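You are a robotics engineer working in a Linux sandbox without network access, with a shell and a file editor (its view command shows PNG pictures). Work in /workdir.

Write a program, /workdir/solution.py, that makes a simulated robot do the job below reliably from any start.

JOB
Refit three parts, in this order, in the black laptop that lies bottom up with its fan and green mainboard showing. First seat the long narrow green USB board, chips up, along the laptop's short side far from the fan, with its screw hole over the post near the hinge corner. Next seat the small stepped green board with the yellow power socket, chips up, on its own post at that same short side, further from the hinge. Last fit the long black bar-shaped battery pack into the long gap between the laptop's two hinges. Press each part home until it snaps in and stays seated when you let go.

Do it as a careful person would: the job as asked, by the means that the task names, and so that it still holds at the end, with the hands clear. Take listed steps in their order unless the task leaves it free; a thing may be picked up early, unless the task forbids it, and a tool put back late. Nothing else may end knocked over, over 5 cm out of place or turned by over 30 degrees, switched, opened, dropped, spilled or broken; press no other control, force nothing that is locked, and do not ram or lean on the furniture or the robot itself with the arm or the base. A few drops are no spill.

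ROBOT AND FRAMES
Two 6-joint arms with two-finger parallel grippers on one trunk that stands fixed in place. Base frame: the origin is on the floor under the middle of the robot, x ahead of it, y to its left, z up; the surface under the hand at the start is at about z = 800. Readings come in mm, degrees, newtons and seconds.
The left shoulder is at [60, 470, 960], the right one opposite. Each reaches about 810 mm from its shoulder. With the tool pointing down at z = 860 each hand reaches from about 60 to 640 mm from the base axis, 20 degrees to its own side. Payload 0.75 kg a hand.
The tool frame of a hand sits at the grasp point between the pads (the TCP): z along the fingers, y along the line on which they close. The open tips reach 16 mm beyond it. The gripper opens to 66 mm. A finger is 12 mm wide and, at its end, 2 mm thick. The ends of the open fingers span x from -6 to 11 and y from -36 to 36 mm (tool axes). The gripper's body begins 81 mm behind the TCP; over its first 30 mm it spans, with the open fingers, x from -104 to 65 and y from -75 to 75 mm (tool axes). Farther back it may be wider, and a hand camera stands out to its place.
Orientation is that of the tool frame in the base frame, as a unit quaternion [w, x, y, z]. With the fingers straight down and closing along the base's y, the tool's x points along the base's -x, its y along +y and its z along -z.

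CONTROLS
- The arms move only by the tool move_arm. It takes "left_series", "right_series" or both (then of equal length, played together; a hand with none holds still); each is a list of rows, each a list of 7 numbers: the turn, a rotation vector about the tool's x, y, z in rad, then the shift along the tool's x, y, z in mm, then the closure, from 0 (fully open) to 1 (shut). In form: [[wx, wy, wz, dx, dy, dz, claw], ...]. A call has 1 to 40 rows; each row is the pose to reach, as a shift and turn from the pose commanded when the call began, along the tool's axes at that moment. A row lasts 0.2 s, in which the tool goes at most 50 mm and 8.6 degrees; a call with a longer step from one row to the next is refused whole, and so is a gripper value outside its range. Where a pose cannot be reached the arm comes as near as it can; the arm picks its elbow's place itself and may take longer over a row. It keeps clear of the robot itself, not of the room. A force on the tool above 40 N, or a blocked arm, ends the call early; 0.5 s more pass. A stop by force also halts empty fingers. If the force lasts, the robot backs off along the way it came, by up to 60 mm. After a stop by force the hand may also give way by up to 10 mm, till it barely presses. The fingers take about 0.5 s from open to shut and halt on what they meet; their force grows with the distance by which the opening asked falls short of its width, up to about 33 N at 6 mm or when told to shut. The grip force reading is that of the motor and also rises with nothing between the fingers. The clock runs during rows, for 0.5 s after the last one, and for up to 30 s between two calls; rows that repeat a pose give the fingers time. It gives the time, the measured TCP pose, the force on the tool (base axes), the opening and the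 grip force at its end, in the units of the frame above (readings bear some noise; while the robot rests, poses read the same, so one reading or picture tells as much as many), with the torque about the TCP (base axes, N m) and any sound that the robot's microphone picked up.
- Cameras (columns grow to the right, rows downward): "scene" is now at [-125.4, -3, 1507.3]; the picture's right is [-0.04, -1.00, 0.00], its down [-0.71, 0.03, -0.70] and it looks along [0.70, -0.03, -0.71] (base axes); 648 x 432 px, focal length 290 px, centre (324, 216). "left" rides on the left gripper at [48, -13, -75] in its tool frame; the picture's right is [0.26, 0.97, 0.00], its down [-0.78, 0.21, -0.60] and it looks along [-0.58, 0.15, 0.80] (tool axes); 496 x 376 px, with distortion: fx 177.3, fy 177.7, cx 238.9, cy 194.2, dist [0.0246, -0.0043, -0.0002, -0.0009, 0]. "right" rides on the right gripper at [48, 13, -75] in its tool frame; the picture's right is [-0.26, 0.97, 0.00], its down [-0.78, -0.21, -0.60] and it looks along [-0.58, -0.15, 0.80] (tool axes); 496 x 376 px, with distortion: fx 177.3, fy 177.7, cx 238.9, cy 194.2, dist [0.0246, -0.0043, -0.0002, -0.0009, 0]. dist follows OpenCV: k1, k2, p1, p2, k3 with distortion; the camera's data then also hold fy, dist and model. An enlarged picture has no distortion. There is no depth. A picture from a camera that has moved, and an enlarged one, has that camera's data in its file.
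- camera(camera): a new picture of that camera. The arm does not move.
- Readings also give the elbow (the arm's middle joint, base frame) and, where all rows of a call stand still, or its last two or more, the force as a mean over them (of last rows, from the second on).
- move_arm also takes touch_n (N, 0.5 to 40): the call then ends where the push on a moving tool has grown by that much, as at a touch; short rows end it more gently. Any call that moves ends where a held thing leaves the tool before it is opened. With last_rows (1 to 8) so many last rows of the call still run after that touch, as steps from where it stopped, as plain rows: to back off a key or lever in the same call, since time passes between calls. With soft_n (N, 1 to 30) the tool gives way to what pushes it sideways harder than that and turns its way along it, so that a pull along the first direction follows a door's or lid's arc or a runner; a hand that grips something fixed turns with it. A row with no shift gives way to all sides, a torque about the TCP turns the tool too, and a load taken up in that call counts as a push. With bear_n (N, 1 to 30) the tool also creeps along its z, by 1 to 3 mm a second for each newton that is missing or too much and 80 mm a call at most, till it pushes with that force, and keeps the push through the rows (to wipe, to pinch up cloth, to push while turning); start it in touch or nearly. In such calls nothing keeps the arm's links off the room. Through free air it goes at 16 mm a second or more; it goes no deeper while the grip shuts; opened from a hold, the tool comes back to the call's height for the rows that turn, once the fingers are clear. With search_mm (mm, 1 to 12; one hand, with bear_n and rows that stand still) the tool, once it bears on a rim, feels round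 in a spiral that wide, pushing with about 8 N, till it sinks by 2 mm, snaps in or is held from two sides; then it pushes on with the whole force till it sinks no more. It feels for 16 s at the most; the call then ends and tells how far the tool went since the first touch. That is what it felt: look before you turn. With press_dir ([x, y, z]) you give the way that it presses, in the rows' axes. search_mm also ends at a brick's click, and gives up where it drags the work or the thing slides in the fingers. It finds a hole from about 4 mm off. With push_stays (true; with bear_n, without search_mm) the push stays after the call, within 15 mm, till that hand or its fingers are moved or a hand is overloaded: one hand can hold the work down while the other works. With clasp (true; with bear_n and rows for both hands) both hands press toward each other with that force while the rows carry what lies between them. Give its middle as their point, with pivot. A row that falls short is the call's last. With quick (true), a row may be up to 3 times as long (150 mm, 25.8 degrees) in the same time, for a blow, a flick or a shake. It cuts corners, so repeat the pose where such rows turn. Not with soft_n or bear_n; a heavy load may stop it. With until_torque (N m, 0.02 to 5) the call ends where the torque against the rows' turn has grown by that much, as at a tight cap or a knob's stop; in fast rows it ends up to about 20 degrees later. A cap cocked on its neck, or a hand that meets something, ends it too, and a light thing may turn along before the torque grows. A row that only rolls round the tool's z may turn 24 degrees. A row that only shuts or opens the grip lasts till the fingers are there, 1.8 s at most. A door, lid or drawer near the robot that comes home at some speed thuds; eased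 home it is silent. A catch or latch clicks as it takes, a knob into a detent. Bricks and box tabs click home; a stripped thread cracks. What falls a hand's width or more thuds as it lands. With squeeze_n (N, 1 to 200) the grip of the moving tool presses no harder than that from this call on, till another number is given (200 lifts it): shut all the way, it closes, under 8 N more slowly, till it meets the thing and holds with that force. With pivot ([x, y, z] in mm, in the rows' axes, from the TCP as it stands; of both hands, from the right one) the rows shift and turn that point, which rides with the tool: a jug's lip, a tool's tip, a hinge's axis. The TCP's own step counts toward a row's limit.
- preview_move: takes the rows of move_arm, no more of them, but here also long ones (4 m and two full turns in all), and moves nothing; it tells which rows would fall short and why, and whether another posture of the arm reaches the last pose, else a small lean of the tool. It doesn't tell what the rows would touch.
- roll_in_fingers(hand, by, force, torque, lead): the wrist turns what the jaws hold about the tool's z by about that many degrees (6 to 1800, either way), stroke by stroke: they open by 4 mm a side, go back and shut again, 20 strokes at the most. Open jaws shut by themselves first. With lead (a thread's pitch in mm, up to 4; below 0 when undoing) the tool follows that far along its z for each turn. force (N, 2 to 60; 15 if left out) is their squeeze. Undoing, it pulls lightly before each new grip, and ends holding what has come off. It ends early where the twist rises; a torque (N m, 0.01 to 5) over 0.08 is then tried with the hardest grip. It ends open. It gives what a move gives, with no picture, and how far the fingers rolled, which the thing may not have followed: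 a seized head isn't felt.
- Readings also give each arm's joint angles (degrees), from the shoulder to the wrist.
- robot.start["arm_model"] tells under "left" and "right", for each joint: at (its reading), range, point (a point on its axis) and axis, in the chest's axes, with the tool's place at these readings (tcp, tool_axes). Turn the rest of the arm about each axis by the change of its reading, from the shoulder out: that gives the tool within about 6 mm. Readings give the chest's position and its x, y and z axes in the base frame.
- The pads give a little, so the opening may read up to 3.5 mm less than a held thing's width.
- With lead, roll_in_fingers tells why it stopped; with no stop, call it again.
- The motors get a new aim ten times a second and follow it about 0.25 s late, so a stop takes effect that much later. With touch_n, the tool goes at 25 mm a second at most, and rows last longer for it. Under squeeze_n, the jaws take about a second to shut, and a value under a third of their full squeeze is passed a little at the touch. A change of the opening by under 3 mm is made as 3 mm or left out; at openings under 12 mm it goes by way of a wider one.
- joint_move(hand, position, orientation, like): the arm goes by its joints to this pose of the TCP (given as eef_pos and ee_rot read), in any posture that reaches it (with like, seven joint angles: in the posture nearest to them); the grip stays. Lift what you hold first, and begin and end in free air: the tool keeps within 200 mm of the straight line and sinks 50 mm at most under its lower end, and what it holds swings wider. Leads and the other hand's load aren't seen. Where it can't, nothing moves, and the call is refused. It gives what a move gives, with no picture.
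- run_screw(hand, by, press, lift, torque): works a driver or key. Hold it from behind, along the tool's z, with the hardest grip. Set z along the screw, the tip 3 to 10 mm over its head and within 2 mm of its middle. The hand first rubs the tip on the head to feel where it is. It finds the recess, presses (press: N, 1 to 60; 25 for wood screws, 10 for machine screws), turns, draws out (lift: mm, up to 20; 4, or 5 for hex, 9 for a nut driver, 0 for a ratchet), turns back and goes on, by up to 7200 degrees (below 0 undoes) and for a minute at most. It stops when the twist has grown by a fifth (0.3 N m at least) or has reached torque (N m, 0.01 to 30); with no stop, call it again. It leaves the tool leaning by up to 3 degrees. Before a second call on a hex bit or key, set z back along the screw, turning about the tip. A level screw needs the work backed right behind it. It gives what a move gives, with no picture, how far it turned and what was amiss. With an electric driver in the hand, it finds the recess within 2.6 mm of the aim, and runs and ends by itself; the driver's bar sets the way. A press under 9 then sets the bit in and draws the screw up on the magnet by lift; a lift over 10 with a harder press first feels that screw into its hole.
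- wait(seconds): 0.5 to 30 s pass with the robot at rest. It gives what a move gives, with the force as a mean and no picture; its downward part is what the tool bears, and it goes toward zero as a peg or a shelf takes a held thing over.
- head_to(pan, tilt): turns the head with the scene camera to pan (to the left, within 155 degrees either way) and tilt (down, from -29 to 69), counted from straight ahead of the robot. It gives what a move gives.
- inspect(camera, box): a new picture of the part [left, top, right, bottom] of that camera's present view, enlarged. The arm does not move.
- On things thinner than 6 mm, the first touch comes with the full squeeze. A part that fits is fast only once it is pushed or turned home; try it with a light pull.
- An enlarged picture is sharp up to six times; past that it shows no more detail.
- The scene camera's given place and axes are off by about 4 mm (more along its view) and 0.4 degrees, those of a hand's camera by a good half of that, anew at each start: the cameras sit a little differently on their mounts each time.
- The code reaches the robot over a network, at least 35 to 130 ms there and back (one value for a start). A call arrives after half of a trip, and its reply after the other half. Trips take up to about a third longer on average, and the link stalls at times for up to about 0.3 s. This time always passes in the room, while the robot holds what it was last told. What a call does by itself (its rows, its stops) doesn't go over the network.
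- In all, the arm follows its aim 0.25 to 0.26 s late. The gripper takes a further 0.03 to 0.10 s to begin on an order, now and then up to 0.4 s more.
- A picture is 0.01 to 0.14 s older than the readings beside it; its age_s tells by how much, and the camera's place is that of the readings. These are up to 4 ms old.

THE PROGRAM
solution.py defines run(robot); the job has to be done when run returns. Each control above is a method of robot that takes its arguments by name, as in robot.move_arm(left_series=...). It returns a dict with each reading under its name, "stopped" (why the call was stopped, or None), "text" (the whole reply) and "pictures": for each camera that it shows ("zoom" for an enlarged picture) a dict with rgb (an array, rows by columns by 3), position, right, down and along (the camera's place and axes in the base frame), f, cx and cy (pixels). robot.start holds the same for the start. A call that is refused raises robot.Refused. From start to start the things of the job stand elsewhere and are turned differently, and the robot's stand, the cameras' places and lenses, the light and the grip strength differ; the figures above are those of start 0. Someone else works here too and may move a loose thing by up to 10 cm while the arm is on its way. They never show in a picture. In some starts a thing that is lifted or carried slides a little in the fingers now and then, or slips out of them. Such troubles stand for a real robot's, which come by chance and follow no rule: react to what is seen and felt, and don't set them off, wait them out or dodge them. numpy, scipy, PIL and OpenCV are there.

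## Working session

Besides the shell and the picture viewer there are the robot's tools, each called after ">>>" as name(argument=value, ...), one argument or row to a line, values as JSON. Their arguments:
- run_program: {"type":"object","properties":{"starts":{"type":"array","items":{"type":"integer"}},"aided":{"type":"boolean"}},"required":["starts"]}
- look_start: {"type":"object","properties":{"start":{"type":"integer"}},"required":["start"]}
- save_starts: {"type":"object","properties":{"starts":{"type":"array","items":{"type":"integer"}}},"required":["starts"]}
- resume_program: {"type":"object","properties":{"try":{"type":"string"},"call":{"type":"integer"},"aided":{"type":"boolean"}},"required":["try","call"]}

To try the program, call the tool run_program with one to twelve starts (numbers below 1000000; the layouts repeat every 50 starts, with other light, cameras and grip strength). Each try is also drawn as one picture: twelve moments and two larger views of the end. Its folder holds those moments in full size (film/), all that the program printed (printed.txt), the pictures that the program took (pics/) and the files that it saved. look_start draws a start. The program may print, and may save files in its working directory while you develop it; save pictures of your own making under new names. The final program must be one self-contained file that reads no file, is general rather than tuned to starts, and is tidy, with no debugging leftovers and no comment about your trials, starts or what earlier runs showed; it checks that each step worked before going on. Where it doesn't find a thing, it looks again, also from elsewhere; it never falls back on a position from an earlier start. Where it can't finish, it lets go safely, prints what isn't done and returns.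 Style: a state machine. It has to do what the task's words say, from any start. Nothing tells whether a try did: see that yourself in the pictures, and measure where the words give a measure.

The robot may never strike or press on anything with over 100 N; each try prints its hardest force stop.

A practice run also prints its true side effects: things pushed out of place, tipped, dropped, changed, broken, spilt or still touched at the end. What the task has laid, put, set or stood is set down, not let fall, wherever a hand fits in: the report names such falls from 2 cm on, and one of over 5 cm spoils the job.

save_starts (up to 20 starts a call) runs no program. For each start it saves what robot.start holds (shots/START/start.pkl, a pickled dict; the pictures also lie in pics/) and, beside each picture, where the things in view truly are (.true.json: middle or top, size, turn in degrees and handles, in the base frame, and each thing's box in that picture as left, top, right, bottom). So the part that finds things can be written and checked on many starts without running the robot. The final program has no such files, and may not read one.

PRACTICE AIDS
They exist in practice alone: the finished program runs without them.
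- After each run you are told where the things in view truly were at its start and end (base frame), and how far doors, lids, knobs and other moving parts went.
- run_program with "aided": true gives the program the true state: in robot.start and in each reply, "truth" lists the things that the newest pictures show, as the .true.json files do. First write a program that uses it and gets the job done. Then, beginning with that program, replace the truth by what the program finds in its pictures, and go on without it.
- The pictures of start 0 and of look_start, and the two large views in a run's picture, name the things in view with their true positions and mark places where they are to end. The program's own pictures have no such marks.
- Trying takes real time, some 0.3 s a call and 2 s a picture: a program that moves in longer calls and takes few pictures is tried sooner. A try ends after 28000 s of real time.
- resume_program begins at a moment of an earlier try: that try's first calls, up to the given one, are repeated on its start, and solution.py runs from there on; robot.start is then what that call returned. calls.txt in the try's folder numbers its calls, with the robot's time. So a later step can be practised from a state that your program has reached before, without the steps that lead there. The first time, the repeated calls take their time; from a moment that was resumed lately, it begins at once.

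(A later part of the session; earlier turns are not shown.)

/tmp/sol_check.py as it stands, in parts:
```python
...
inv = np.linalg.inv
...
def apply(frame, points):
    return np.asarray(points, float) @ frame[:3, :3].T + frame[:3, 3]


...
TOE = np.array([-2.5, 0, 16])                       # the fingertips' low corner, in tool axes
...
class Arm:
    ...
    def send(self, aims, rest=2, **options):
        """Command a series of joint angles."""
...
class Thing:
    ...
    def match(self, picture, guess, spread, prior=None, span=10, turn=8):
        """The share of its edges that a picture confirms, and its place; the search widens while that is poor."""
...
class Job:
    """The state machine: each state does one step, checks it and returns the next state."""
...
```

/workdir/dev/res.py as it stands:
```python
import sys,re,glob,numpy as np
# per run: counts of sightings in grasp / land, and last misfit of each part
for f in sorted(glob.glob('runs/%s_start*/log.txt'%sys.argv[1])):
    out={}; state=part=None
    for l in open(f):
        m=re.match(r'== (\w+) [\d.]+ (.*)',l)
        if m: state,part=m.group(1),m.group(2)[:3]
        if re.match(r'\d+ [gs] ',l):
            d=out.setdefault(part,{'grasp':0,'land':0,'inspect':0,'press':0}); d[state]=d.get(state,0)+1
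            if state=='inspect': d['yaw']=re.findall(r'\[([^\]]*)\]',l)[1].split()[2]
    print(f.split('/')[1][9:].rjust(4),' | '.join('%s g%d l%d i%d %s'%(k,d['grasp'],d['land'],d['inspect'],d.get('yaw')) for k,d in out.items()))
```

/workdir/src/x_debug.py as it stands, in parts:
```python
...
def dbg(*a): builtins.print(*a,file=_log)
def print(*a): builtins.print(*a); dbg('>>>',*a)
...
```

```bash
cd /workdir; cat src/d_arm.py; cat src/x_debug.py; cat mk
```

```text
# ---------------------------------------------------------------- the robot

class Link:
    """The robot's controls, with a record of the snaps and pops that its microphone has heard."""

    def __init__(self, robot):
        self.robot, self.start, self.sounds = robot, robot.start, []

    def __call__(self, control, **arguments):
        try:
            reply = getattr(self.robot, control)(**arguments)
        except self.robot.Refused as refusal:
            raise Trouble(f"{control} was refused: {refusal}")
        self.sounds += re.findall("snap|pop", str(reply.get("heard")))
        return reply

    def enlarge(self, name, camera, point, zoom):
        """An enlarged picture round a point, from the named camera that now has the given frame."""
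        lens = self.start["pictures"][name]
        size = np.array(lens["rgb"].shape[1::-1])
        x, y, z = apply(inv(camera), point)
        half = size / zoom / 2
        middle = np.clip(np.array([x, y]) / max(z, 1) * lens["f"] + (lens["cx"], lens["cy"]), half, size - half)
        box = [int(edge) for edge in (*(middle - half), *(middle + half))]
        return Picture(self("inspect", camera=name, box=box)["pictures"]["zoom"])


TOE = np.array([-2.5, 0, 16])                       # the fingertips' low corner, in tool axes
BODY = np.array([(-104, 0, -81), (65, 0, -62)])     # the corners of the gripper's body and of its camera
STAND_FRONT, STAND_TOP = 195, 24                    # how far out and how high the arms shun the robot's stand
FINGER_HULLS = (
    np.vstack([corners(-3.3, 8.3, -0.7, 2.6, 16.5, 16.5), corners(-21, 19, 3, 25, -35, -35)]),
    corners(-21, 22, 2, 29, -62, -31), corners(-30, 10, 2, 33, -85, -50))


def hand(toe, yaw, lean, roll=0):
    """A tool pose that leans, fingers first, toward yaw, with the camera in front and the tips' low corner at toe."""
    return flat(*toe, yaw) @ tilt(roll, -lean) @ tilt(180, 0) @ pose(-TOE)


class Arm:
    """One arm: its kinematics, moves that lead the joints by their friction, and the hand's camera."""

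    JOINTS = [0, 1, 3, 4, 5, 6]
    FRICTION = np.radians([0.12, 1.25, 0.4, 0.15, 0.2, 0.1])
    TREMOR = np.radians([0.08, 0.2, 0.25, 0.25, 0.2, 0.25])
    STIFFNESS = 1000 * np.array([100, 230, 230, 70, 80, 20])
    WEIGHTS = np.array([1, 1, 1, 200, 200, 200.0])
    MARGIN = np.radians(2)
    BLOCKED = 14        # N; an upward force reading against which the hand goes no lower

    def __init__(self, link, side):
        self.link, self.side = link, side
        model, chest = link.start["arm_model"][side], np.array(link.start["chest position"])
        self.zero, self.limits = np.radians(model["at"])[self.JOINTS], np.radians(model["range"])[self.JOINTS]
        self.pivots = np.array(model["point"])[self.JOINTS] + chest
        self.axes = np.array(model["axis"])[self.JOINTS]
        self.axes /= np.linalg.norm(self.axes, axis=1)[:, None]
        self.home = pose(model["tcp"] + chest, Rotation.from_matrix(np.transpose(model["tool_axes"])).as_matrix())
        self.note(link.start)
        self.aim, self.closure = self.joints.copy(), 0.0
        self.band = np.c_[np.zeros(6), self.FRICTION]
        self.doubt = np.array([np.diag([0.02, 0.25 * friction]) ** 2 for friction in self.FRICTION])
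        self.eye = inv(self.pose) @ camera_frame(link.start["pictures"][side])

    def forward(self, joints):
        """The tool's pose and its Jacobian."""
        frame, pivots, axes = np.eye(4), [], []
        for pivot, axis, turn in zip(self.pivots, self.axes, rot(self.axes * (joints - self.zero)[:, None])):
            pivots.append(apply(frame, pivot))
            axes.append(frame[:3, :3] @ axis)
            frame = frame @ pose(pivot - turn @ pivot, turn)
        frame = frame @ self.home
        return frame, np.vstack([np.cross(axes, frame[:3, 3] - np.array(pivots)).T, np.transpose(axes)])

    def solve(self, target, joints, rounds=40):
        """Joint angles for a tool pose near the given ones, or None."""
        for _ in range(rounds):
            frame, jacobian = self.forward(joints)
            miss = np.r_[target[:3, 3] - frame[:3, 3], rotvec(target @ inv(frame))] * self.WEIGHTS
            if np.abs(miss).max() < 0.01:
                return joints
            jacobian *= self.WEIGHTS[:, None]
            step = np.linalg.solve(jacobian.T @ jacobian + np.eye(6) * (1 + 0.05 * miss @ miss), jacobian.T @ miss)
            joints = np.clip(joints + step, *self.limits.T)
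        return None

    def bearing(self, point):
        """The direction from the shoulder to a point, in degrees."""
        x, y = point - self.pivots[1, :2]
        return np.degrees(np.arctan2(y, x))

    def posture(self, target):
        """Elbow-up joint angles for a tool pose, or None."""
        waist = np.radians(self.bearing(target[:2, 3])) * self.axes[0, 2]
        for roll in (0, -2.2, 2.2):
            joints = self.solve(target, np.array([waist, 0.6, 1.3, 0, 1.1, roll]), 80)
            if joints is not None and joints[4] > 0:
                return joints
        return None

    def bend(self, *targets, joints=None):
        """The elbow's least bend in degrees through some tool poses; less if the wrist is cramped, 0 out of reach."""
        least = np.pi
        for target in targets:
            joints = self.posture(target) if joints is None else self.solve(target, joints, 80)
            if joints is None or np.abs(self.limits - joints[:, None]).min() < self.MARGIN:
                return 0.0
            least = min(least, joints[2], 2.5 * joints[4], 4 * np.abs(self.limits[5] - joints[5]).min())
        return np.degrees(max(least, 0))

    def above(self, target, height):
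        """A tool pose that much higher, and nearer to the shoulder as far as the reach asks for it."""
        turn, least = np.radians(self.bearing(target[:2, 3])), min(self.bend(target) - 2, 45)
        for back in (0, 0.15, 0.3, 0.6):
            higher = pose(height * np.array([-back * np.cos(turn), -back * np.sin(turn), 1])) @ target
            if self.bend(higher) > max(least, 0):
                break
        return higher

    def note(self, reply):
        self.opening = reply[self.side + "_grip_width"]
        self.force = np.array(reply.get(self.side + "_mean force", reply[self.side + "_wrist_force"]))
        joints = np.radians(reply[self.side + "_joint angles"])[self.JOINTS]
        frame, jacobian = self.forward(joints)
        self.joints = joints + np.linalg.pinv(jacobian[:3]) @ (reply[self.side + "_eef_pos"] - frame[:3, 3])
        self.pose = self.forward(self.joints)[0]

    def send(self, aims, rest=2, **options):
        """Command a series of joint angles."""
        poses = [self.forward(self.aim)[0]]
        for aim in aims:
            last, target = poses[-1], self.forward(aim)[0]
            step = inv(last) @ target
            count = int(max(np.linalg.norm(step[:3, 3]) / 45, angle(step) / 8)) + 1
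            poses += [blend(last, target, (k + 1) / count) for k in range(count)]
        poses += poses[-1:] * rest
        for first in range(0, len(poses) - 1, 40):
            steps = [inv(poses[first]) @ target for target in poses[first + 1:first + 41]]
            rows = [[*rotvec(step).tolist(), *step[:3, 3].tolist(), float(self.closure)] for step in steps]
            reply = self.link("move_arm", **{self.side + "_series": rows}, **options)
            self.note(reply)
            if reply["stopped"]:
                self.aim = self.joints.copy()
                self.doubt[:, 0, 0] += (0.5 * self.FRICTION) ** 2
                raise Trouble(f"the {self.side} arm was stopped: {reply['stopped']}")
        self.aim = aims[-1]

    def follow(self, path):
        """Lead the joints along a series of angles, each by its friction band."""
        if self.force[2] > self.BLOCKED and self.forward(path[-1])[0][2, 3] < self.pose[2, 3] - 2 < TABLE + 60:
            raise Trouble("the hand has come down on something")
        before, turned, way, aims = self.joints, self.joints, np.zeros(6), []
        for joints in path:
            moving = np.abs(joints - turned) > self.TREMOR / 4
            way, turned = np.where(moving, np.sign(joints - turned), way), np.where(moving, joints, turned)
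            aims.append(joints + self.band[:, 0] + way * self.band[:, 1])
        self.send(aims)
        self.learn(self.joints - before, way)

    def learn(self, travel, way):
        """Update each joint's band (middle, half width) from how far it trails its command."""
        self.doubt[:, 0, 0] += (0.05 * np.abs(travel).max()) ** 2 + (self.TREMOR / 3) ** 2
        for k, (band, doubt) in enumerate(zip(self.band, self.doubt)):
            row = np.array([1, way[k]])
            surprise = self.aim[k] - self.joints[k] - row @ band
            if way[k] and (abs(travel[k]) > 0.001 or surprise * way[k] > 0):
                gain = doubt @ row / (row @ doubt @ row + self.TREMOR[k] ** 2)
                band += gain * surprise
                doubt -= np.outer(gain, row @ doubt)
        self.band[:, 1] = np.clip(self.band[:, 1], 0.4 * self.FRICTION, 2 * self.FRICTION)

    def move(self, target, step=25.0):
        """Go straight to a tool pose."""
        change = inv(self.pose) @ target
        count = int(max(np.linalg.norm(change[:3, 3]) / step, angle(change) / min(7, step))) + 1
        path = [self.joints]
        for k in range(count):
            path.append(self.solve(blend(self.pose, target, (k + 1) / count), path[-1]))
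            if path[-1] is None:
                raise Trouble("the way is out of reach")
        self.follow(path[1:])

    def swing(self, target):
        """Go through free air to a far or much turned tool pose."""
        goal = self.posture(target)
        if goal is None:
            raise Trouble("the place is out of reach")
        count = int(np.max(np.abs(goal - self.joints) / np.radians([4, 4, 4, 7, 7, 7]))) + 1
        self.follow(np.linspace(self.joints, goal, count + 1)[1:])

    def nudge(self, target):
        """A small step toward a tool pose that leaves alone the joints that would gain little."""
        weights = np.array([1, 1, 0.6, 50, 50, 50])
        jacobian = self.forward(self.joints)[1] * weights[:, None]
        miss = np.r_[target[:3, 3] - self.pose[:3, 3], rotvec(target @ inv(self.pose))] * weights
        options = []
        for choice in range(64):
            used = jacobian * [choice >> k & 1 for k in range(6)]
            step = np.linalg.solve(used.T @ used + 100 * np.eye(6), used.T @ miss)
            options.append((np.sum((miss - used @ step) ** 2) + 0.25 * np.sum((used * self.TREMOR) ** 2), step))
        self.follow([self.joints + min(options, key=lambda option: option[0])[1]])

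    def settle(self, target):
        """Go to a tool pose and correct until the readings agree with it."""
        for _ in range(6):
            miss = target[:3, 3] - self.pose[:3, 3]
            if np.hypot(*miss[:2]) < 0.7 and abs(miss[2]) < 2 and angle(inv(self.pose) @ target) < 0.8:
                break
            if np.linalg.norm(miss) > 5:
                self.move(target, step=10)
            else:
                self.nudge(target)

    def lean_on(self, joints, force):
        """Make the joints' springs, at these angles, give a force at the tool over and above their friction."""
        wind = self.forward(joints)[1][:3].T @ force / self.STIFFNESS
        way = np.tanh(10 * wind / np.abs(wind).max())
        self.send([joints + self.band[:, 0] + way * self.band[:, 1] + wind], rest=3)

    def sweep(self, distance):
        """Turn clockwise about the waist alone until the hand has gone that far against what is there; then return."""
        first, start = self.aim, self.pose
        step = np.radians([-0.4 * self.axes[0, 2], 0, 0, 0, 0, 0])
        for _ in range(40):
            if np.hypot(*(self.pose - start)[:2, 3]) > distance - 2 or np.linalg.norm(self.force) > 33:
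                break
            self.send([self.aim + step])
        self.send(np.linspace(self.aim, first, 6)[1:])

    def grip(self, opening, **options):
        self.closure = max(1 - opening / 66, 0)
        self.send([self.aim], rest=5, **options)

    def look(self, point, zoom):
        """An enlarged picture round a point, with the fingers masked."""
        picture = self.link.enlarge(self.side, self.pose @ self.eye, point, zoom)
        picture.camera = self.pose @ self.eye
        for hull in FINGER_HULLS:
            for side in (1, -1):
                picture.hide(apply(self.pose, (hull + (0, self.opening / 2, 0)) * (1, side, 1)))
        return picture

    def calibrate(self):
        """Measure where the camera sits relative to the open fingertips; tells whether they were clearly seen."""
        picture = self.link.enlarge(self.side, self.eye, (2.5, 0, 14), 2.2)
        picture.camera = self.eye
        share, tips = refine(picture, Fingers(self.opening), np.eye(4), (3, 3, 3, 0.1, 0.1, 0.1),
                             reaches=(24, 18, 12, 8, 5, 3, 2))
        if share > 0.7:
            self.eye = inv(tips) @ self.eye
        return share > 0.7


import pickle, time, builtins
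np.set_printoptions(suppress=True, precision=2, linewidth=200)
_log=open('log.txt','w',buffering=1); FITS=[]; NPIC=[0]; TNOW=[0]
def dbg(*a): builtins.print(*a,file=_log)
def print(*a): builtins.print(*a); dbg('>>>',*a)
def six(T): return np.r_[T[:3,3],np.degrees(rotvec(T))].round(2)
def _wrap(cls,name,after=None,before=None):
    f=getattr(cls,name)
    def g(self,*a,**k):
        if before: before(self,*a,**k)
        r=f(self,*a,**k)
        if after: after(self,r,*a,**k)
        return r
    g.__name__=name; setattr(cls,name,g)
def _pic(self,r,data): self.rgb=data['rgb']; NPIC[0]+=1; self.n=NPIC[0]; self.im=None
_wrap(Picture,'__init__',_pic)
def _call(self,r,control,**k):
    TNOW[0]=r.get('t',TNOW[0])
    o=[l for l in r['text'].split('\n') if not l.startswith(('left_','chest ','head pan','right_','t:','right joints','left joints','stops so'))] if control=='move_arm' else []
    if o or r.get('heard') or r.get('stopped'): dbg('   !!',TNOW[0],control,o,r.get('heard'),r.get('stopped'))
_wrap(Link,'__call__',_call)
def draw(picture, model, place, im=None, k=1):
    if im is None: im = cv2.resize((255*(picture.rgb/255)**.7*(.6+.4*picture.mask[...,None])).astype(np.uint8), None, fx=k, fy=k, interpolation=cv2.INTER_CUBIC)
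    place=inv(picture.camera)@place
    f = edges(picture, model, place, 2)
    if f is None: return im
    seen, targets, across, strength = f
    px = picture.pixels(apply(place, model.points[seen])); miss = np.linalg.norm(targets - px, axis=1)
    for p, m, s in zip(px, miss, strength):
        u,v=np.round((p+.5)*k-.5).astype(int)
        im[max(v-(k>1),0):v+1,max(u-(k>1),0):u+1]=((0,255,255) if m<1 and s>.05 else (255,0,0))
    return im
_refine=refine; LAST=[]
def refine(picture,model,*a,**k):
    r=_refine(picture,model,*a,**k); LAST.append(r); return r
_find=Thing.match; SH={}
def _f(self,picture,guess,*a,**k):
    LAST.clear(); t=time.time()
    try:
        share,place=_find(self,picture,guess,*a,**k); return share,place
    finally:
        SH[self.name]='%.2f'%share+('*%d'%len(LAST) if len(LAST)>1 else '')
        if share!=LAST[0][0] or share<.65: dbg('      search',self.name,picture.n,'%.2f>%.2f'%(LAST[0][0],share),len(LAST),'off',six(inv(guess)@place),'%.1fs'%(time.time()-t))
        picture.im=draw(picture,self.model,place,picture.im); cv2.putText(picture.im,str(picture.n),(4,30),0,.5,(255,0,255),1)
        cv2.imwrite('v%03d.jpg'%picture.n,picture.im[...,::-1],[1,90])
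        FITS.append((picture.n,self.name,share,inv(picture.camera)@place,picture.f,picture.centre,np.packbits(picture.mask)))
Thing.match=_f
for _s in 'prepare survey approach grasp carry land release inspect press next_part recover finish lay_down seek plan topple roll_back turn_over slide_laptop'.split():
    if hasattr(Job,_s): _wrap(Job,_s,before=lambda self,_s=_s: dbg('==',_s,TNOW[0],self.todo[0].name if self.todo else ''))
_wrap(Job,'spot',lambda self,r,thing,*a: dbg('spot',thing.name,NPIC[0],[('back' if getattr(f,'front',0) else '',six(self.surveyed[f])) for f in thing.faces if f is LAPTOP or f in self.todo][0] if r else None,SH.get(thing.name)))
_wrap(Job,'plan',lambda self,r: r.__name__=='approach' and dbg('plan',self.arm.side,'lean %d'%round(np.degrees(np.arccos(-self.grasp_pose[2,2]))),self.relayed,[round(self.arm.bend(f@self.grasp_pose)) for f in (self.place,self.seat)]))
def _sg(self,r,**k):
    A=self.arm; dbg(NPIC[0],'g',SH[self.part.name],(apply(inv(self.place)@A.pose,TOE)-apply(self.grasp_pose,TOE)).round(1),six(inv(r[0]@r[1])@A.pose)[3:].round(1),'F',A.force,A.opening)
_wrap(Job,'sight_grasp',_sg)
def _sb(self,r,*a,**k):
    A=self.arm; e=inv(self.seat)@self.place; c=self.part.hulls[0].mean(0)
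    dbg(NPIC[0],'s',SH[self.part.name],SH['laptop'],(apply(e,c)-c).round(1),six(e)[3:].round(1),'toe',apply(inv(self.place)@A.pose,TOE).round(1),'F',A.force,A.opening)
_wrap(Job,'sight_seat',_sb); _wrap(Job,'sight_lying',_sb)
_wrap(Arm,'lean_on',lambda self,r,aim,force: dbg('   push',round(np.linalg.norm(force)),'F',self.force,apply(self.pose,TOE).round(1)))
_wrap(Arm,'calibrate',lambda self,r: dbg('cal',self.side,r,'%.2f'%LAST[-1][0],six(LAST[-1][1])))
_wrap(Job,'choose_cant',lambda self,r,seat,c: dbg('cant',six(r)[3:5].round(),'bend',round(self.arm.bend(seat@r@inv(self.held))),'now',np.degrees(self.arm.joints).round()))
_wrap(Job,'choose_tip',lambda self,r: dbg('tip',round(heading(r)),'lean',round(np.degrees(np.arccos(-r[2,2]))),'bend',round(self.arm.bend(self.place@r))))
_wrap(Job,'grasp',before=lambda self: dbg('grasp_pose',six(self.grasp_pose@tilt(180,0))[3:].round(),'bend',round(self.arm.bend(self.place@self.grasp_pose))))
_sw=Arm.sweep
def _sweep(self,d):
    send=self.send
    def s2(*a,**k):
        send(*a,**k); dbg('   sweep',apply(self.pose,TOE).round(1),self.force)
    self.send=s2
    try: _sw(self,d)
    finally: del self.send
Arm.sweep=_sweep
_wrap(Job,'sight_laptop',lambda self,r,p: self.slid or self.arm.side!='left' or self.part is BATTERY or dbg(NPIC[0],'laptop',SH['laptop'],apply(inv(self.laptop)@self.arm.pose,TOE).round(1)))
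_run=run
def run(robot):
    try: _run(robot)
    finally: pickle.dump(FITS,open('fits.pkl','wb')); dbg('end',TNOW[0])
#!/bin/bash
cd /workdir; cat src/{a_head,b_shapes,c_vision,d_arm,e_job}.py "$@" > solution.py; cp solution.py /tmp/sol_check.py; (cd /tmp; python3 -c "import sol_check")
```

```bash
cd /workdir; for r in 083 084 085 086 087; do python3 dev/res.py $r; done; ls runs | cut -c1-3 | uniq -c | tail -22
```

```text
  43 USB g8 l6 i2 0.1 | pow g6 l6 i2 1.9 | bat g7 l9 i1 -0.1
  44 USB g6 l6 i2 -0.2 | pow g7 l7 i2 -1.6 | bat g7 l7 i1 0.5
  47 USB g16 l3 i2 -0. | pow g26 l2 i0 None
  48 USB g8 l6 i2 -0.4 | pow g9 l6 i2 -3.7 | bat g9 l8 i1 0.3
  47 
  47 USB g7 l5 i2 2.8 | pow g10 l6 i2 2.2 | bat g15 l6 i1 0.5
  48 USB g7 l6 i2 -0.2 | pow g8 l4 i2 -1.4 | bat g8 l7 i1 0.2
  97 USB g8 l3 i2 -0.3 | pow g7 l5 i2 0.7 | bat g9 l6 i1 -0.1
 147 USB g7 l5 i2 -0.1 | pow g10 l8 i2 0.4 | bat g6 l13 i1 0.3
 161 USB g6 l5 i2 0.3 | pow g7 l5 i2 -0.1 | bat g7 l5 i1 0.2
 300 USB g7 l4 i2 0.7 | pow g6 l3 i2 -0.2 | bat g6 l5 i1 0.5
 314 USB g18 l3 i2 1.1 | pow g6 l5 i2 0.3 | bat g17 l6 i2 0.1
 323 USB g7 l4 i2 -0.1 | pow g13 l5 i2 0.5 | bat g7 l5 i1 0.5
 330 USB g6 l4 i2 0.1 | pow g7 l4 i2 -0.2 | bat g6 l7 i1 0.4
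 342 USB g7 l6 i2 0.4 | pow g7 l6 i2 0.6 | bat g6 l8 i1 0.1
 343 USB g8 l4 i2 0.3 | pow g6 l4 i2 3.9 | bat g6 l7 i1 0.2
 346 USB g7 l3 i2 0.3 | pow g6 l6 i2 0.9 | bat g7 l6 i1 0.4
  94 USB g7 l6 i2 0.9 | pow g7 l4 i2 -1.9 | bat g7 l7 i1 0.1
 402 USB g6 l4 i2 -0.3 | pow g13 l3 i3 -1.9 | bat g7 l5 i1 0.4
 405 USB g6 l4 i2 0.2 | pow g26 l8 i3 0.4 | bat g9 l10 i1 0.4
 407 USB g6 l7 i2 0.3 | pow g6 l5 i2 -2. | bat g7 l9 i1 -0.3
 415 USB g14 l5 i2 -0.1 | pow g7 l5 i2 -0.2 | bat g7 l7 i1 0.4
 419 USB g8 l5 i2 -0.2 | pow g8 l4 i2 -0.9 | bat g7 l7 i1 0.2
 422 USB g7 l3 i2 0.7 | pow g8 l3 i2 0.7 | bat g7 l8 i1 0.3
 424 USB g6 l6 i2 1.2 | pow g7 l5 i2 -2.6 | bat g7 l5 i1 0.5
 428 USB g7 l3 i2 -0.1 | pow g8 l5 i2 0. | bat g6 l4 i1 0.4
 431 USB g14 l4 i2 -0.9 | pow g8 l5 i2 -0.5 | bat g6 l10 i1 0.2
 434 USB g7 l4 i2 -0.1 | pow g6 l7 i2 0.3 | bat g6 l7 i1 0.3
 436 USB g11 l7 i2 -2.2 | pow g12 l11 i2 -1. | bat g10 l14 i1 0.2
 438 USB g7 l6 i2 0.3 | pow g8 l3 i2 4.7 | bat g7 l12 i1 0.1
     10 066
      2 067
      1 069
      1 070
      1 071
      2 072
      2 073
      2 074
      1 075
      1 076
      1 077
      8 078
      4 079
      6 080
     10 081
     10 082
      4 083
      1 084
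      3 085
     10 086
     12 087
     12 088
```

```bash
cd /workdir; cat > dev/twist.py <<'E'
import sys,re,glob,numpy as np
# for each press of a board: misfit before and after, and the tip's path while pushing
np.set_printoptions(suppress=True,precision=1,linewidth=200)
def nums(s): return np.array([float(x) for x in s.split()])
rows=[]
for run in sys.argv[2:]:
  for f in sorted(glob.glob('runs/%s_start*/log.txt'%run)):
    state=part=None; cur=None
    for l in open(f):
        m=re.match(r'== (\w+) [\d.]+ (.*)',l)
        if m:
            state,part=m.group(1),m.group(2)[:3]
            if state=='press' and part==sys.argv[1]: cur=dict(f=f,p=[],F=[],snap=None); rows.append(cur)
            elif state!='inspect': cur=None
        if cur is None: continue
        b=re.findall(r'\[([^\]]*)\]',l)
        if l.startswith('tip'): cur['tip']=l.strip()
        if re.match(r'\d+ s ',l): cur['before' if state=='press' else 'after']=np.r_[nums(b[0]),nums(b[1])]
        if l.startswith('   push'): cur['p'].append(nums(b[1])); cur['F'].append(nums(b[0]))
        if '!!' in l and 'snap' in l and cur['snap'] is None: cur['snap']=len(cur['p'])
for c in rows:
    if 'after' in c and 'before' in c and c['p']:
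        p=np.array(c['p']); k=c['snap'] if c['snap'] is not None else len(p)-1; k=min(k,len(p)-1)
        print(c['f'].split('/')[1][:12].ljust(13),c['tip'].ljust(26),'b',c['before'],'a',c['after'],'dyaw %.1f'%(c['after'][5]-c['before'][5]),'n',c['snap'],'drift',p[k]-p[0],'F',c['F'][k])
E
python3 dev/twist.py pow 080 081 083 084 085 086 087
```

```text
080_start111  tip 20 lean 46 bend 50     b [ 0.3 -0.2  0.4 -1.4 -4.8 -0.3] a [ 0.2 -0.1 -0.6 -0.1 -0.5 -0.1] dyaw 0.2 n 0 drift [0. 0. 0.] F [13.1  9.5  7.7]
080_start21   tip 28 lean 34 bend 60     b [ 0.1 -0.2  1.  -0.3 -1.1  1.8] a [-0.   0.  -0.3 -0.5 -0.3  1.2] dyaw -0.6 n 0 drift [0. 0. 0.] F [ 5.9  6.7 10. ]
080_start217  tip -2 lean 34 bend 66     b [ 0.1  0.4  0.8 -0.4 -1.2  2.3] a [-0.   0.  -0.2 -0.5 -0.6  1.5] dyaw -0.8 n 1 drift [-0.4 -0.3 -0.5] F [-5.5 -8.1 12. ]
080_start30   tip 29 lean 42 bend 55     b [ 0.2  0.3  1.  -0.9 -3.7  0.1] a [ 0.   0.  -0.1 -0.6 -0.2 -0.1] dyaw -0.2 n 1 drift [ 0.1 -0.2 -0.5] F [ 7.6  7.4 11.9]
080_start33   tip 9 lean 33 bend 58      b [ 0.3  0.2  1.1 -0.4 -2.4  0.4] a [-0.1  0.1  0.1 -0.8 -0.3 -2.8] dyaw -3.2 n 0 drift [0. 0. 0.] F [ 6.  10.5  8.4]
080_start9    tip 20 lean 33 bend 61     b [ 0.3  0.4  1.  -0.6 -2.4 -0.2] a [-0.  -0.  -0.1 -0.8 -0.4 -0.5] dyaw -0.3 n 0 drift [0. 0. 0.] F [ 0.1 -0.4  8.6]
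081_start229  tip 1 lean 31 bend 58      b [ 0.1 -0.1  1.1 -0.3 -2.6 -1.4] a [-0.1  0.   0.1 -0.7 -0.2 -1.2] dyaw 0.2 n 0 drift [0. 0. 0.] F [ 9.6  5.8 10.1]
081_start252  tip 10 lean 33 bend 57     b [-0.1 -0.1  1.3 -0.4 -2.2 -0.3] a [-0.   0.1  0.  -0.7 -0.4 -1.7] dyaw -1.4 n 1 drift [-0.2 -0.6 -0.3] F [-0.9 -1.7 11. ]
081_start253  tip -8 lean 34 bend 59     b [-0.1  0.3  0.6  0.4 -1.3 -1.7] a [-0.1  0.  -0.4 -0.1 -0.2 -0.6] dyaw 1.1 n 0 drift [0. 0. 0.] F [  7.5 -10.9   9.4]
081_start263  tip 19 lean 33 bend 58     b [ 0.1  0.   1.  -0.5 -2.6  0. ] a [-0.  -0.  -0.1 -0.8 -0.3  0.2] dyaw 0.2 n 0 drift [0. 0. 0.] F [6.9 9.3 8.4]
081_start268  tip 29 lean 38 bend 62     b [ 0.4  0.1  1.3 -0.5 -2.5 -0.3] a [-0.1  0.1  0.1 -0.5 -0.  -0.8] dyaw -0.5 n 0 drift [0. 0. 0.] F [0.6 1.2 9.3]
081_start301  tip -2 lean 33 bend 71     b [ 0.4  0.4  1.2 -0.5 -2.2  1.4] a [ 0.1 -0.1 -0.  -0.6 -0.3  1.9] dyaw 0.5 n 1 drift [ 0.1 -0.4 -0.6] F [ 2.3  2.4 12.4]
081_start304  tip 10 lean 45 bend 51     b [ 1.1  0.8  3.7  0.1 -2.7 -0.2] a [-0.1  0.1  0.1 -0.5 -0.1 -0.4] dyaw -0.2 n 1 drift [-0.8  0.3 -0.5] F [ 6.9  5.8 11.2]
081_start312  tip 16 lean 45 bend 58     b [ 0.4 -0.4  1.3 -0.3 -2.8  2.6] a [ 0.1 -0.  -0.1 -0.4 -0.   2.8] dyaw 0.2 n 0 drift [0. 0. 0.] F [1.  0.4 8.3]
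081_start326  tip -9 lean 33 bend 61     b [-0.  -0.1  0.7  0.8 -1.7 -0.6] a [ 0.  -0.  -0.5  0.2 -0.4  2.2] dyaw 2.8 n 0 drift [0. 0. 0.] F [ 2.9 -4.9  8.7]
081_start39   tip 1 lean 37 bend 59      b [-0.1 -0.1  1.1 -0.3 -2.8 -0.7] a [ 0.2 -0.2 -0.  -0.8 -0.5 -0.1] dyaw 0.6 n 1 drift [ 0.   0.  -0.5] F [ 1.2 -1.  10.8]
083_start43   tip 8 lean 32 bend 61      b [ 0.4  0.2  1.1 -0.6 -2.4  0.1] a [ 0.  -0.1  0.  -0.6 -0.1  1.9] dyaw 1.8 n 0 drift [0. 0. 0.] F [6.4 9.4 9.3]
083_start44   tip 30 lean 45 bend 54     b [ 0.1  0.5  1.1 -0.3 -2.7 -1.6] a [ 0.   0.1 -0.  -0.6 -0.2 -1.6] dyaw 0.0 n 0 drift [0. 0. 0.] F [-4.6 -5.4  8.9]
083_start48   tip 11 lean 32 bend 57     b [-0.1  0.1  1.2 -0.4 -2.6 -0.9] a [-0.1  0.1  0.1 -0.6 -0.2 -3.7] dyaw -2.8 n 1 drift [-0.4  0.1 -0.7] F [ 9.1 11.1 11.8]
085_start47   tip 26 lean 45 bend 53     b [ 0.5  0.3  1.4  0.  -2.5  2.6] a [ 0.1 -0.1  0.1 -0.5 -0.1  2.2] dyaw -0.4 n 0 drift [0. 0. 0.] F [3.5 3.9 8.3]
085_start48   tip 10 lean 32 bend 57     b [-0.1  0.   1.1 -0.4 -2.5 -0.6] a [-0.  -0.   0.1 -0.6 -0.1 -1.4] dyaw -0.8 n 1 drift [ 0.1  0.  -0.9] F [14.3 17.  12.7]
085_start97   tip 28 lean 45 bend 53     b [-0.1  0.   1.4 -0.1 -1.7  0.9] a [-0.   0.1  0.1 -0.2  0.1  0.7] dyaw -0.2 n 1 drift [-0.5  0.8 -0.7] F [ 3.8  4.  11.7]
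086_start147  tip 19 lean 45 bend 49     b [ 0.3  0.   1.8  0.  -1.9  0.4] a [ 0.1  0.  -0.3 -0.5 -0.3  0.4] dyaw 0.0 n 1 drift [-0.6 -0.1 -0.7] F [-5.9 -5.8 12.7]
086_start161  tip 20 lean 45 bend 50     b [ 0.3  0.2  0.6 -0.2 -4.2 -0.2] a [ 0.2  0.1 -0.4 -0.1 -0.4 -0.1] dyaw 0.1 n 0 drift [0. 0. 0.] F [10.3  7.5  9.7]
086_start300  tip 0 lean 32 bend 76      b [-0.1 -0.1  0.9 -0.3 -2.5 -0.3] a [-0.   0.  -0.2 -0.8 -0.5 -0.2] dyaw 0.1 n 1 drift [-0.2 -0.6 -0.9] F [ 4.8  4.3 10.6]
086_start314  tip 20 lean 45 bend 47     b [-0.  -0.   1.   0.4 -2.9 -0.5] a [ 0.2  0.  -0.5  0.1 -0.5  0.3] dyaw 0.8 n 0 drift [0. 0. 0.] F [16.  12.7  8.7]
086_start323  tip 9 lean 42 bend 56      b [ 0.1 -0.1  1.2 -0.3 -2.6  0.2] a [ 0.  -0.  -0.1 -0.5 -0.3  0.5] dyaw 0.3 n 0 drift [0. 0. 0.] F [1.8 2.1 6.7]
086_start330  tip 29 lean 42 bend 55     b [ 0.4 -0.1  1.1 -0.8 -3.7 -0.9] a [ 0.  -0.  -0.  -0.5 -0.1 -0.2] dyaw 0.7 n 0 drift [0. 0. 0.] F [-3. -4.  8.]
086_start342  tip 9 lean 33 bend 61      b [ 0.6  0.1  1.1 -0.5 -2.3  0.7] a [-0.  -0.  -0.  -0.7 -0.2  0.6] dyaw -0.1 n 0 drift [0. 0. 0.] F [-3.2 -3.5  7.6]
086_start343  tip 7 lean 32 bend 62      b [-0.1 -0.   0.9 -0.5 -1.6  1.4] a [ 0.  -0.   0.1 -0.4 -0.3  3.9] dyaw 2.5 n 0 drift [0. 0. 0.] F [7.5 9.9 9.4]
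086_start346  tip -1 lean 31 bend 60     b [ 0.5  0.1  1.1 -0.3 -2.2  0.8] a [ 0.1  0.  -0.1 -0.7 -0.3  0.9] dyaw 0.1 n 1 drift [-0.1  0.1 -0.4] F [10.1 10.5 11.3]
086_start94   tip 31 lean 46 bend 54     b [-0.1  0.2  1.5 -0.1 -1.4 -2. ] a [-0.1  0.2 -0.1 -0.4 -0.2 -1.9] dyaw 0.1 n 0 drift [0. 0. 0.] F [6.  4.9 7.8]
087_start402  tip 21 lean 33 bend 63     b [ 0.3  0.3  1.1 -0.4 -2.4 -0.7] a [-0.   0.1  0.1 -0.6 -0.2 -1.9] dyaw -1.2 n 0 drift [0. 0. 0.] F [6.8 7.7 9.9]
087_start405  tip -29 lean 39 bend 61    b [-0.   0.   0.9  0.5 -2.8  0.5] a [-0.1  0.  -0.4 -0.3 -0.1  0.4] dyaw -0.1 n 0 drift [0. 0. 0.] F [  6.6 -12.1   8.5]
087_start407  tip 2 lean 33 bend 65      b [-0.1  0.1  1.  -0.2 -2.5 -2.1] a [-0.   0.  -0.  -0.7 -0.3 -2. ] dyaw 0.1 n 0 drift [0. 0. 0.] F [13.3 14.8  9.2]
087_start415  tip 0 lean 33 bend 70      b [ 0.1 -0.1  1.1 -0.5 -2.6  0.2] a [-0.  -0.  -0.1 -0.6 -0.5 -0.2] dyaw -0.4 n 1 drift [-0.1  0.  -0.7] F [-5.  -7.3 10.1]
087_start419  tip 10 lean 33 bend 62     b [-0.1 -0.   1.1 -0.4 -2.2 -0.7] a [-0.   0.  -0.  -0.7 -0.3 -0.9] dyaw -0.2 n 1 drift [-0.5  0.1 -0.6] F [2.3 3.6 9.4]
087_start422  tip -1 lean 33 bend 86     b [ 0.2 -0.2  1.1 -0.4 -2.4  0.6] a [ 0.1  0.  -0.1 -0.8 -0.5  0.7] dyaw 0.1 n 0 drift [0. 0. 0.] F [ 3.5  5.3 10.4]
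087_start424  tip 0 lean 33 bend 73      b [ 0.2  0.4  1.  -0.3 -2.9 -0.4] a [-0.1  0.1 -0.1 -0.6 -0.4 -2.6] dyaw -2.2 n 1 drift [-0.6  0.1 -0.6] F [-5.1 -7.7  9.8]
087_start428  tip 0 lean 33 bend 74      b [ 0.  -0.1  1.1 -0.4 -2.4 -0.2] a [-0.  -0.  -0.1 -0.8 -0.5  0. ] dyaw 0.2 n 1 drift [-0.1  0.1 -0.5] F [ 8.9  7.7 11.5]
087_start431  tip 20 lean 37 bend 61     b [-0.1 -0.1  0.9 -1.2 -3.8 -0.6] a [ 0.   0.1 -0.1 -0.5 -0.3 -0.5] dyaw 0.1 n 1 drift [-0.4 -0.4 -0.5] F [ 6.4  5.8 12. ]
087_start434  tip -1 lean 33 bend 78     b [ 0.2 -0.3  1.1 -0.4 -1.8  0.2] a [ 0.  -0.  -0.3 -0.5 -0.4  0.3] dyaw 0.1 n 1 drift [-0.2  0.1 -0.3] F [-2.5 -2.8 10. ]
087_start436  tip -26 lean 36 bend 58    b [ 0.1  0.1  0.8  0.5 -3.3 -2.8] a [ 0.1  0.  -0.2  0.3  0.  -1. ] dyaw 1.8 n 0 drift [0. 0. 0.] F [-9.7  9.1  9.9]
087_start438  tip 16 lean 37 bend 61     b [ 0.3 -0.4  1.3 -0.3 -2.5  1.5] a [ 0.1 -0.1  0.  -0.6 -0.2  4.7] dyaw 3.2 n 0 drift [0. 0. 0.] F [7.9 8.4 8.3]
```

```bash
cd /workdir; ls src; cat > src/h_press.py <<'E'
_pr=Job.press
def _press(self):
    A=self.arm; send=A.send
    def s2(aims,*a,**k):
        j0=A.joints.copy()
        send(aims,*a,**k); dbg('   at',(apply(inv(self.place)@A.pose,TOE)-self.part.spot).round(1),'F',A.force,'dj',np.degrees(A.joints-j0).round(2),'lead',np.degrees(A.aim-A.joints).round(2),A.opening)
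    A.send=s2
    try: return _pr(self)
    finally: del A.send
_press.__name__='press'; Job.press=_press
E
./mk src/x_debug.py src/h_press.py
```

```text
a_head.py
b_shapes.py
c_vision.py
d_arm.py
e_job.py
exp1.py
exp2.py
exp3.py
exp4.py
exp5.py
exp6.py
exp7.py
x_cant.py
x_debug.py
x_drop.py
x_edge.py
x_far.py
x_flip.py
x_jack.py
x_mk.sh
x_off.py
x_press.py
x_r0.py
x_r30.py
x_r33.py
x_rdrop.py
x_resume.py
x_w.py
x_wall.py
```

>>> resume_program(
  try="088_start632",
  call=0,
)

```text
refused: call: 1 to 181 in that try
```

>>> run_program(
  starts=[632],
)

```text
start 632: the program ran to its end; ended at 226 s after 186 calls; force stops 0; side effects: none; picture: runs/089_start632/film.png
truly, at the start (base frame, mm): opened laptop middle [501.0, 135.0, 814.0], turned -93.0 degrees; laptop battery pack middle [333.0, 150.0, 809.0], turned -90.0 degrees; usb board middle [460.0, -149.0, 803.0], turned -90.0 degrees; black aerial lead middle [496.0, 36.0, 811.0]; laptop lid middle [510.0, 134.0, 803.0], turned to -0.0 degrees (shut 0.0, open 135.0); grey aerial lead middle [501.0, 33.0, 811.0]; cooling fan middle [474.0, 248.0, 814.0], turned to -0.0 degrees (shut 0.0, open 360.0); power jack board middle [578.0, -142.0, 803.0], turned -90.0 degrees; clock battery middle [561.0, 296.0, 819.0], turned -93.0 degrees; wireless card middle [662.0, -298.0, 801.0], turned -78.0 degrees
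truly, at the end (base frame, mm): opened laptop middle [501.0, 135.0, 814.0], turned -93.0 degrees; cooling fan middle [473.0, 248.0, 814.0], turned to -0.0 degrees (shut 0.0, open 360.0); clock battery middle [561.0, 296.0, 819.0], turned -93.0 degrees; wireless card middle [662.0, -298.0, 801.0], turned -78.0 degrees; laptop battery pack middle [400.0, 140.0, 816.0], turned -93.0 degrees; laptop lid middle [509.0, 135.0, 803.0], turned to -0.0 degrees (shut 0.0, open 135.0); usb board middle [438.0, -13.0, 815.0], turned -93.0 degrees; power jack board middle [516.0, -19.0, 814.0], turned -95.0 degrees; nylon spudger middle [607.0, 669.0, 802.0], turned -89.0 degrees; red tester screwdriver middle [800.0, -388.0, 811.0], turned -123.0 degrees; black aerial lead middle [495.0, 36.0, 811.0]; grey aerial lead middle [501.0, 34.0, 811.0]
truly, parts that move: laptop lid turns from 0 (shut) to 135 (open) degrees: -0 at the start, -0 to -0 on the way, -0 at the end; cooling fan turns from 0 (shut) to 360 (open) degrees: -0 at the start, -0 to -0 on the way, -0 at the end; right top drawer slides from 0 (shut) to 340 (open) mm: 0 at the start, 0 to 0 on the way, 0 at the end
All three parts are seated.
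```

```bash
cd /workdir; awk '/== press.*power/{p=1} /== next_part/{p=0} p' runs/089_start632/log.txt
```

```text
== press 122.0 power socket board
tip 10 lean 33 bend 62
   at [ 1.2 -0.4 14.8] F [13.55 20.96 -5.22] dj [ -2.18  -0.91   3.66   1.11  -8.14 -10.7 ] lead [-0.17 -1.97  0.6   0.01 -0.51  0.04] 40.1
   at [ 1.8  1.5 15.3] F [ 5.31  7.68 -0.88] dj [-0.01  0.01 -0.02 -0.09 -0.53  0.  ] lead [-0.03 -0.83  0.34 -0.09 -0.22  0.18] 40.1
   at [ 1.6 -1.4 15.4] F [-4.09 -6.61 -2.12] dj [-0.03 -0.03 -0.12  0.19  0.9  -0.1 ] lead [-0.01 -0.79  0.43 -0.37 -0.55  0.28] 40.1
   at [ 0.3  0.9 15. ] F [-0.46  0.64 -1.41] dj [-0.   -0.01 -0.01  0.7  -0.5  -0.6 ] lead [-0.03 -0.8   0.32 -0.57 -0.56  0.48] 40.1
   at [ 2.3  0.6 16.8] F [-1.   -1.09 -1.12] dj [ 0.03 -0.04 -0.04 -0.89  0.06  0.5 ] lead [-0.07 -0.78  0.35 -0.29 -0.44  0.37] 40.1
50 s 0.84 0.80 [0.1 0.3 1. ] [-0.2 -2.2 -0.2] toe [-17.1 -11.7  23.3] F [-1.   -1.09 -1.12] 40.1
   at [ 4.4  2.  18.4] F [ 2.28  3.11 -1.69] dj [-0.02  0.02 -0.05 -0.01 -0.34  0.3 ] lead [-0.04 -0.8   0.4  -0.28 -0.1   0.07] 0.0
   at [1.3 0.8 8.7] F [1.97 3.66 4.68] dj [-0.01  0.57  0.63  0.09 -0.74  0.6 ] lead [-0.18  0.66  0.42  0.16 -0.33 -0.27] 0.0
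   at [0.7 0.7 5.5] F [-3.21 -3.86  3.71] dj [-0.01  0.28  0.04  0.01 -0.2  -0.2 ] lead [-0.04  0.53  0.15 -0.23 -0.09  0.14] 0.0
   at [-0.1  0.   0.6] F [ -9.71 -13.8    3.26] dj [ 0.01  0.53 -0.17  0.    0.05 -0.  ] lead [-0.05  0.24  0.35 -0.23 -0.34  0.31] 0.0
   at [0.3 0.7 0.6] F [ 4.25  7.29 -0.76] dj [-0.01  0.01  0.07 -0.21 -0.32  0.3 ] lead [-0.04 -0.75  0.11 -0.02  0.04  0.01] 0.0
   at [0.4 1.4 0.5] F [-3.84 -4.09  4.84] dj [-0.04  0.    0.02  0.1  -0.28 -0.2 ] lead [-0.01  0.67  0.16 -0.32 -0.01  0.51] 0.0
   !! 140.9 move_arm ['heard: snap'] snap None
   at [ 0.   0.9 -1. ] F [3.4  5.71 8.53] dj [-0.01  0.03  0.22 -0.1  -0.19  0.3 ] lead [-0.13  1.11  0.63  0.29  0.21  0.01] 0.0
   push 4 F [3.4  5.71 8.53] [508.   -3.1 820.4]
   at [ 0.3  1.  -0.9] F [-5.26 -5.84  7.18] dj [ 0.01  0.14 -0.32  0.1   0.3  -0.2 ] lead [-0.13  0.54  0.91 -0.09 -0.38  0.51] 0.0
   push 1 F [-5.26 -5.84  7.18] [508.3  -3.  820.5]
   at [ 2.2  1.5 21. ] F [ 0.52  0.96 -7.57] dj [ 0.01 -1.8  -1.11  1.9   2.59 -2.6 ] lead [-0.06 -2.21  0.11 -0.18 -0.28  0.22] 0.0
== inspect 144.3 power socket board
52 s 0.81 0.81 [-0.   0.  -0.1] [-0.6 -0.4 -2.2] toe [-20.1  -9.9  28.9] F [ 2.88  5.01 -7.27] 40.0
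```

```bash
cd /workdir; cat src/x_resume.py; echo -------; cat src/x_press.py; echo ------; cat src/x_mk.sh; grep -n "" runs/089_start632/calls.txt | sed -n 98,130p; grep -n "^==" runs/089_start632/log.txt
```

```text
def run(robot):
    first=pickle.load(open('/workdir/shots/%d/start.pkl'%START,'rb'))
    now=robot.start
    class R:
        Refused=robot.Refused; start=first
        def __getattr__(self,n): return getattr(robot,n)
    job=Job(R())
    r=robot.wait(seconds=0.5)
    for arm in job.arms.values():
        arm.note(r); arm.aim=arm.joints.copy(); arm.closure=1.0 if arm.opening<21 else 1-arm.opening/66
    state=setup(job)
    job.prepare=state
    job.run()
-------

JOB=[None]; WATCH=[False]
def _watch(self,r,*a):
    J=JOB[0]
    if not WATCH[0] or J.part.firm: return
    P=self.look(apply(J.place,J.part.model.centre),1.8)
    sh,pl=refine(P,J.part.model,J.place,KNOWN)
    P2=P
    for hull in J.part.hulls: P2.hide(apply(pl,hull))
    sl,l=refine(P2,LAPTOP.model,J.laptop,LOOSE)
    e=inv(l@J.part.seat)@pl; c=J.part.hulls[0].mean(0)
    dbg('      w',P.n,'%.2f %.2f'%(sh,sl),(apply(e,c)-c).round(1),six(e)[3:].round(1),'toe',apply(inv(pl)@self.pose,TOE).round(1),'F',self.force)
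for _n in ('nudge','lean_on','grip'): _wrap(Arm,_n,_watch)
_wrap(Job,'press',before=lambda self: (JOB.__setitem__(0,self),WATCH.__setitem__(0,self.part is PARTS[1])),after=lambda self,r: WATCH.__setitem__(0,False))
_init=Job.__init__
def _i(self,robot): _init(self,robot); self.todo=self.todo[:2]
Job.__init__=_i
------
#!/bin/bash
# x_mk.sh RUN START firstpart lastpart : builds a resume test that begins with a survey
cd /workdir
L=$(grep -m1 "cal left" runs/$1_start$2/log.txt | sed 's/.*\[//' | awk '{print -$1","(-$2)","(-$3)}'); R=$(grep -m1 "cal right" runs/$1_start$2/log.txt | sed 's/.*\[//' | awk '{print -$1","(-$2)","(-$3)}')
cat > /tmp/rs.py <<X
START=$2
def setup(job):
    job.todo=PARTS[$3:$4]
    for side,o in (('left',($L)),('right',($R))): job.arms[side].eye=pose(o)@job.arms[side].eye
    return job.survey
Job.ATTEMPTS=5
X
./mk src/x_debug.py src/x_resume.py /tmp/rs.py "${@:5}"
98:98 113.8 s move_arm
99:99 113.9 s inspect
100:100 115.5 s move_arm
101:101 115.6 s inspect
102:102 118.0 s move_arm
103:103 120.0 s move_arm
104:104 122.0 s move_arm
105:105 122.1 s inspect
106:106 122.2 s inspect
107:107 124.0 s move_arm
108:108 125.2 s move_arm
109:109 126.4 s move_arm
110:110 127.7 s move_arm
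111:111 128.9 s move_arm
112:112 129.0 s inspect
113:113 129.1 s inspect
114:114 133.2 s move_arm
115:115 134.6 s move_arm
116:116 135.8 s move_arm
117:117 137.0 s move_arm
118:118 138.2 s move_arm
119:119 139.4 s move_arm
120:120 140.9 s move_arm
121:121 142.3 s move_arm
122:122 144.3 s move_arm
123:123 146.3 s move_arm
124:124 146.4 s inspect
125:125 146.6 s inspect
126:126 148.2 s move_arm
127:127 150.1 s move_arm
128:128 156.9 s move_arm
129:129 162.3 s move_arm
130:130 163.7 s move_arm
1:== prepare 0 USB board
4:== survey 7.9 USB board
18:== plan 9.2 USB board
20:== approach 9.2 USB board
23:== grasp 27.9 USB board
32:== carry 41.7 USB board
34:== land 46.1 USB board
40:== release 49.6 USB board
41:== inspect 53.8 USB board
43:== press 55.6 USB board
61:== inspect 75.0 USB board
63:== next_part 77.0 USB board
64:== plan 78.9 power socket board
66:== approach 78.9 power socket board
69:== grasp 85.2 power socket board
79:== carry 102.5 power socket board
81:== land 106.9 power socket board
90:== release 115.5 power socket board
91:== inspect 120.0 power socket board
93:== press 122.0 power socket board
113:== inspect 144.3 power socket board
115:== next_part 146.3 power socket board
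116:== plan 148.2 battery pack
118:== approach 156.9 battery pack
121:== grasp 165.8 battery pack
133:== carry 184.1 battery pack
135:== land 188.3 battery pack
151:== release 205.4 battery pack
152:== inspect 212.5 battery pack
155:== next_part 215.3 battery pack
156:== finish 217.3 
```

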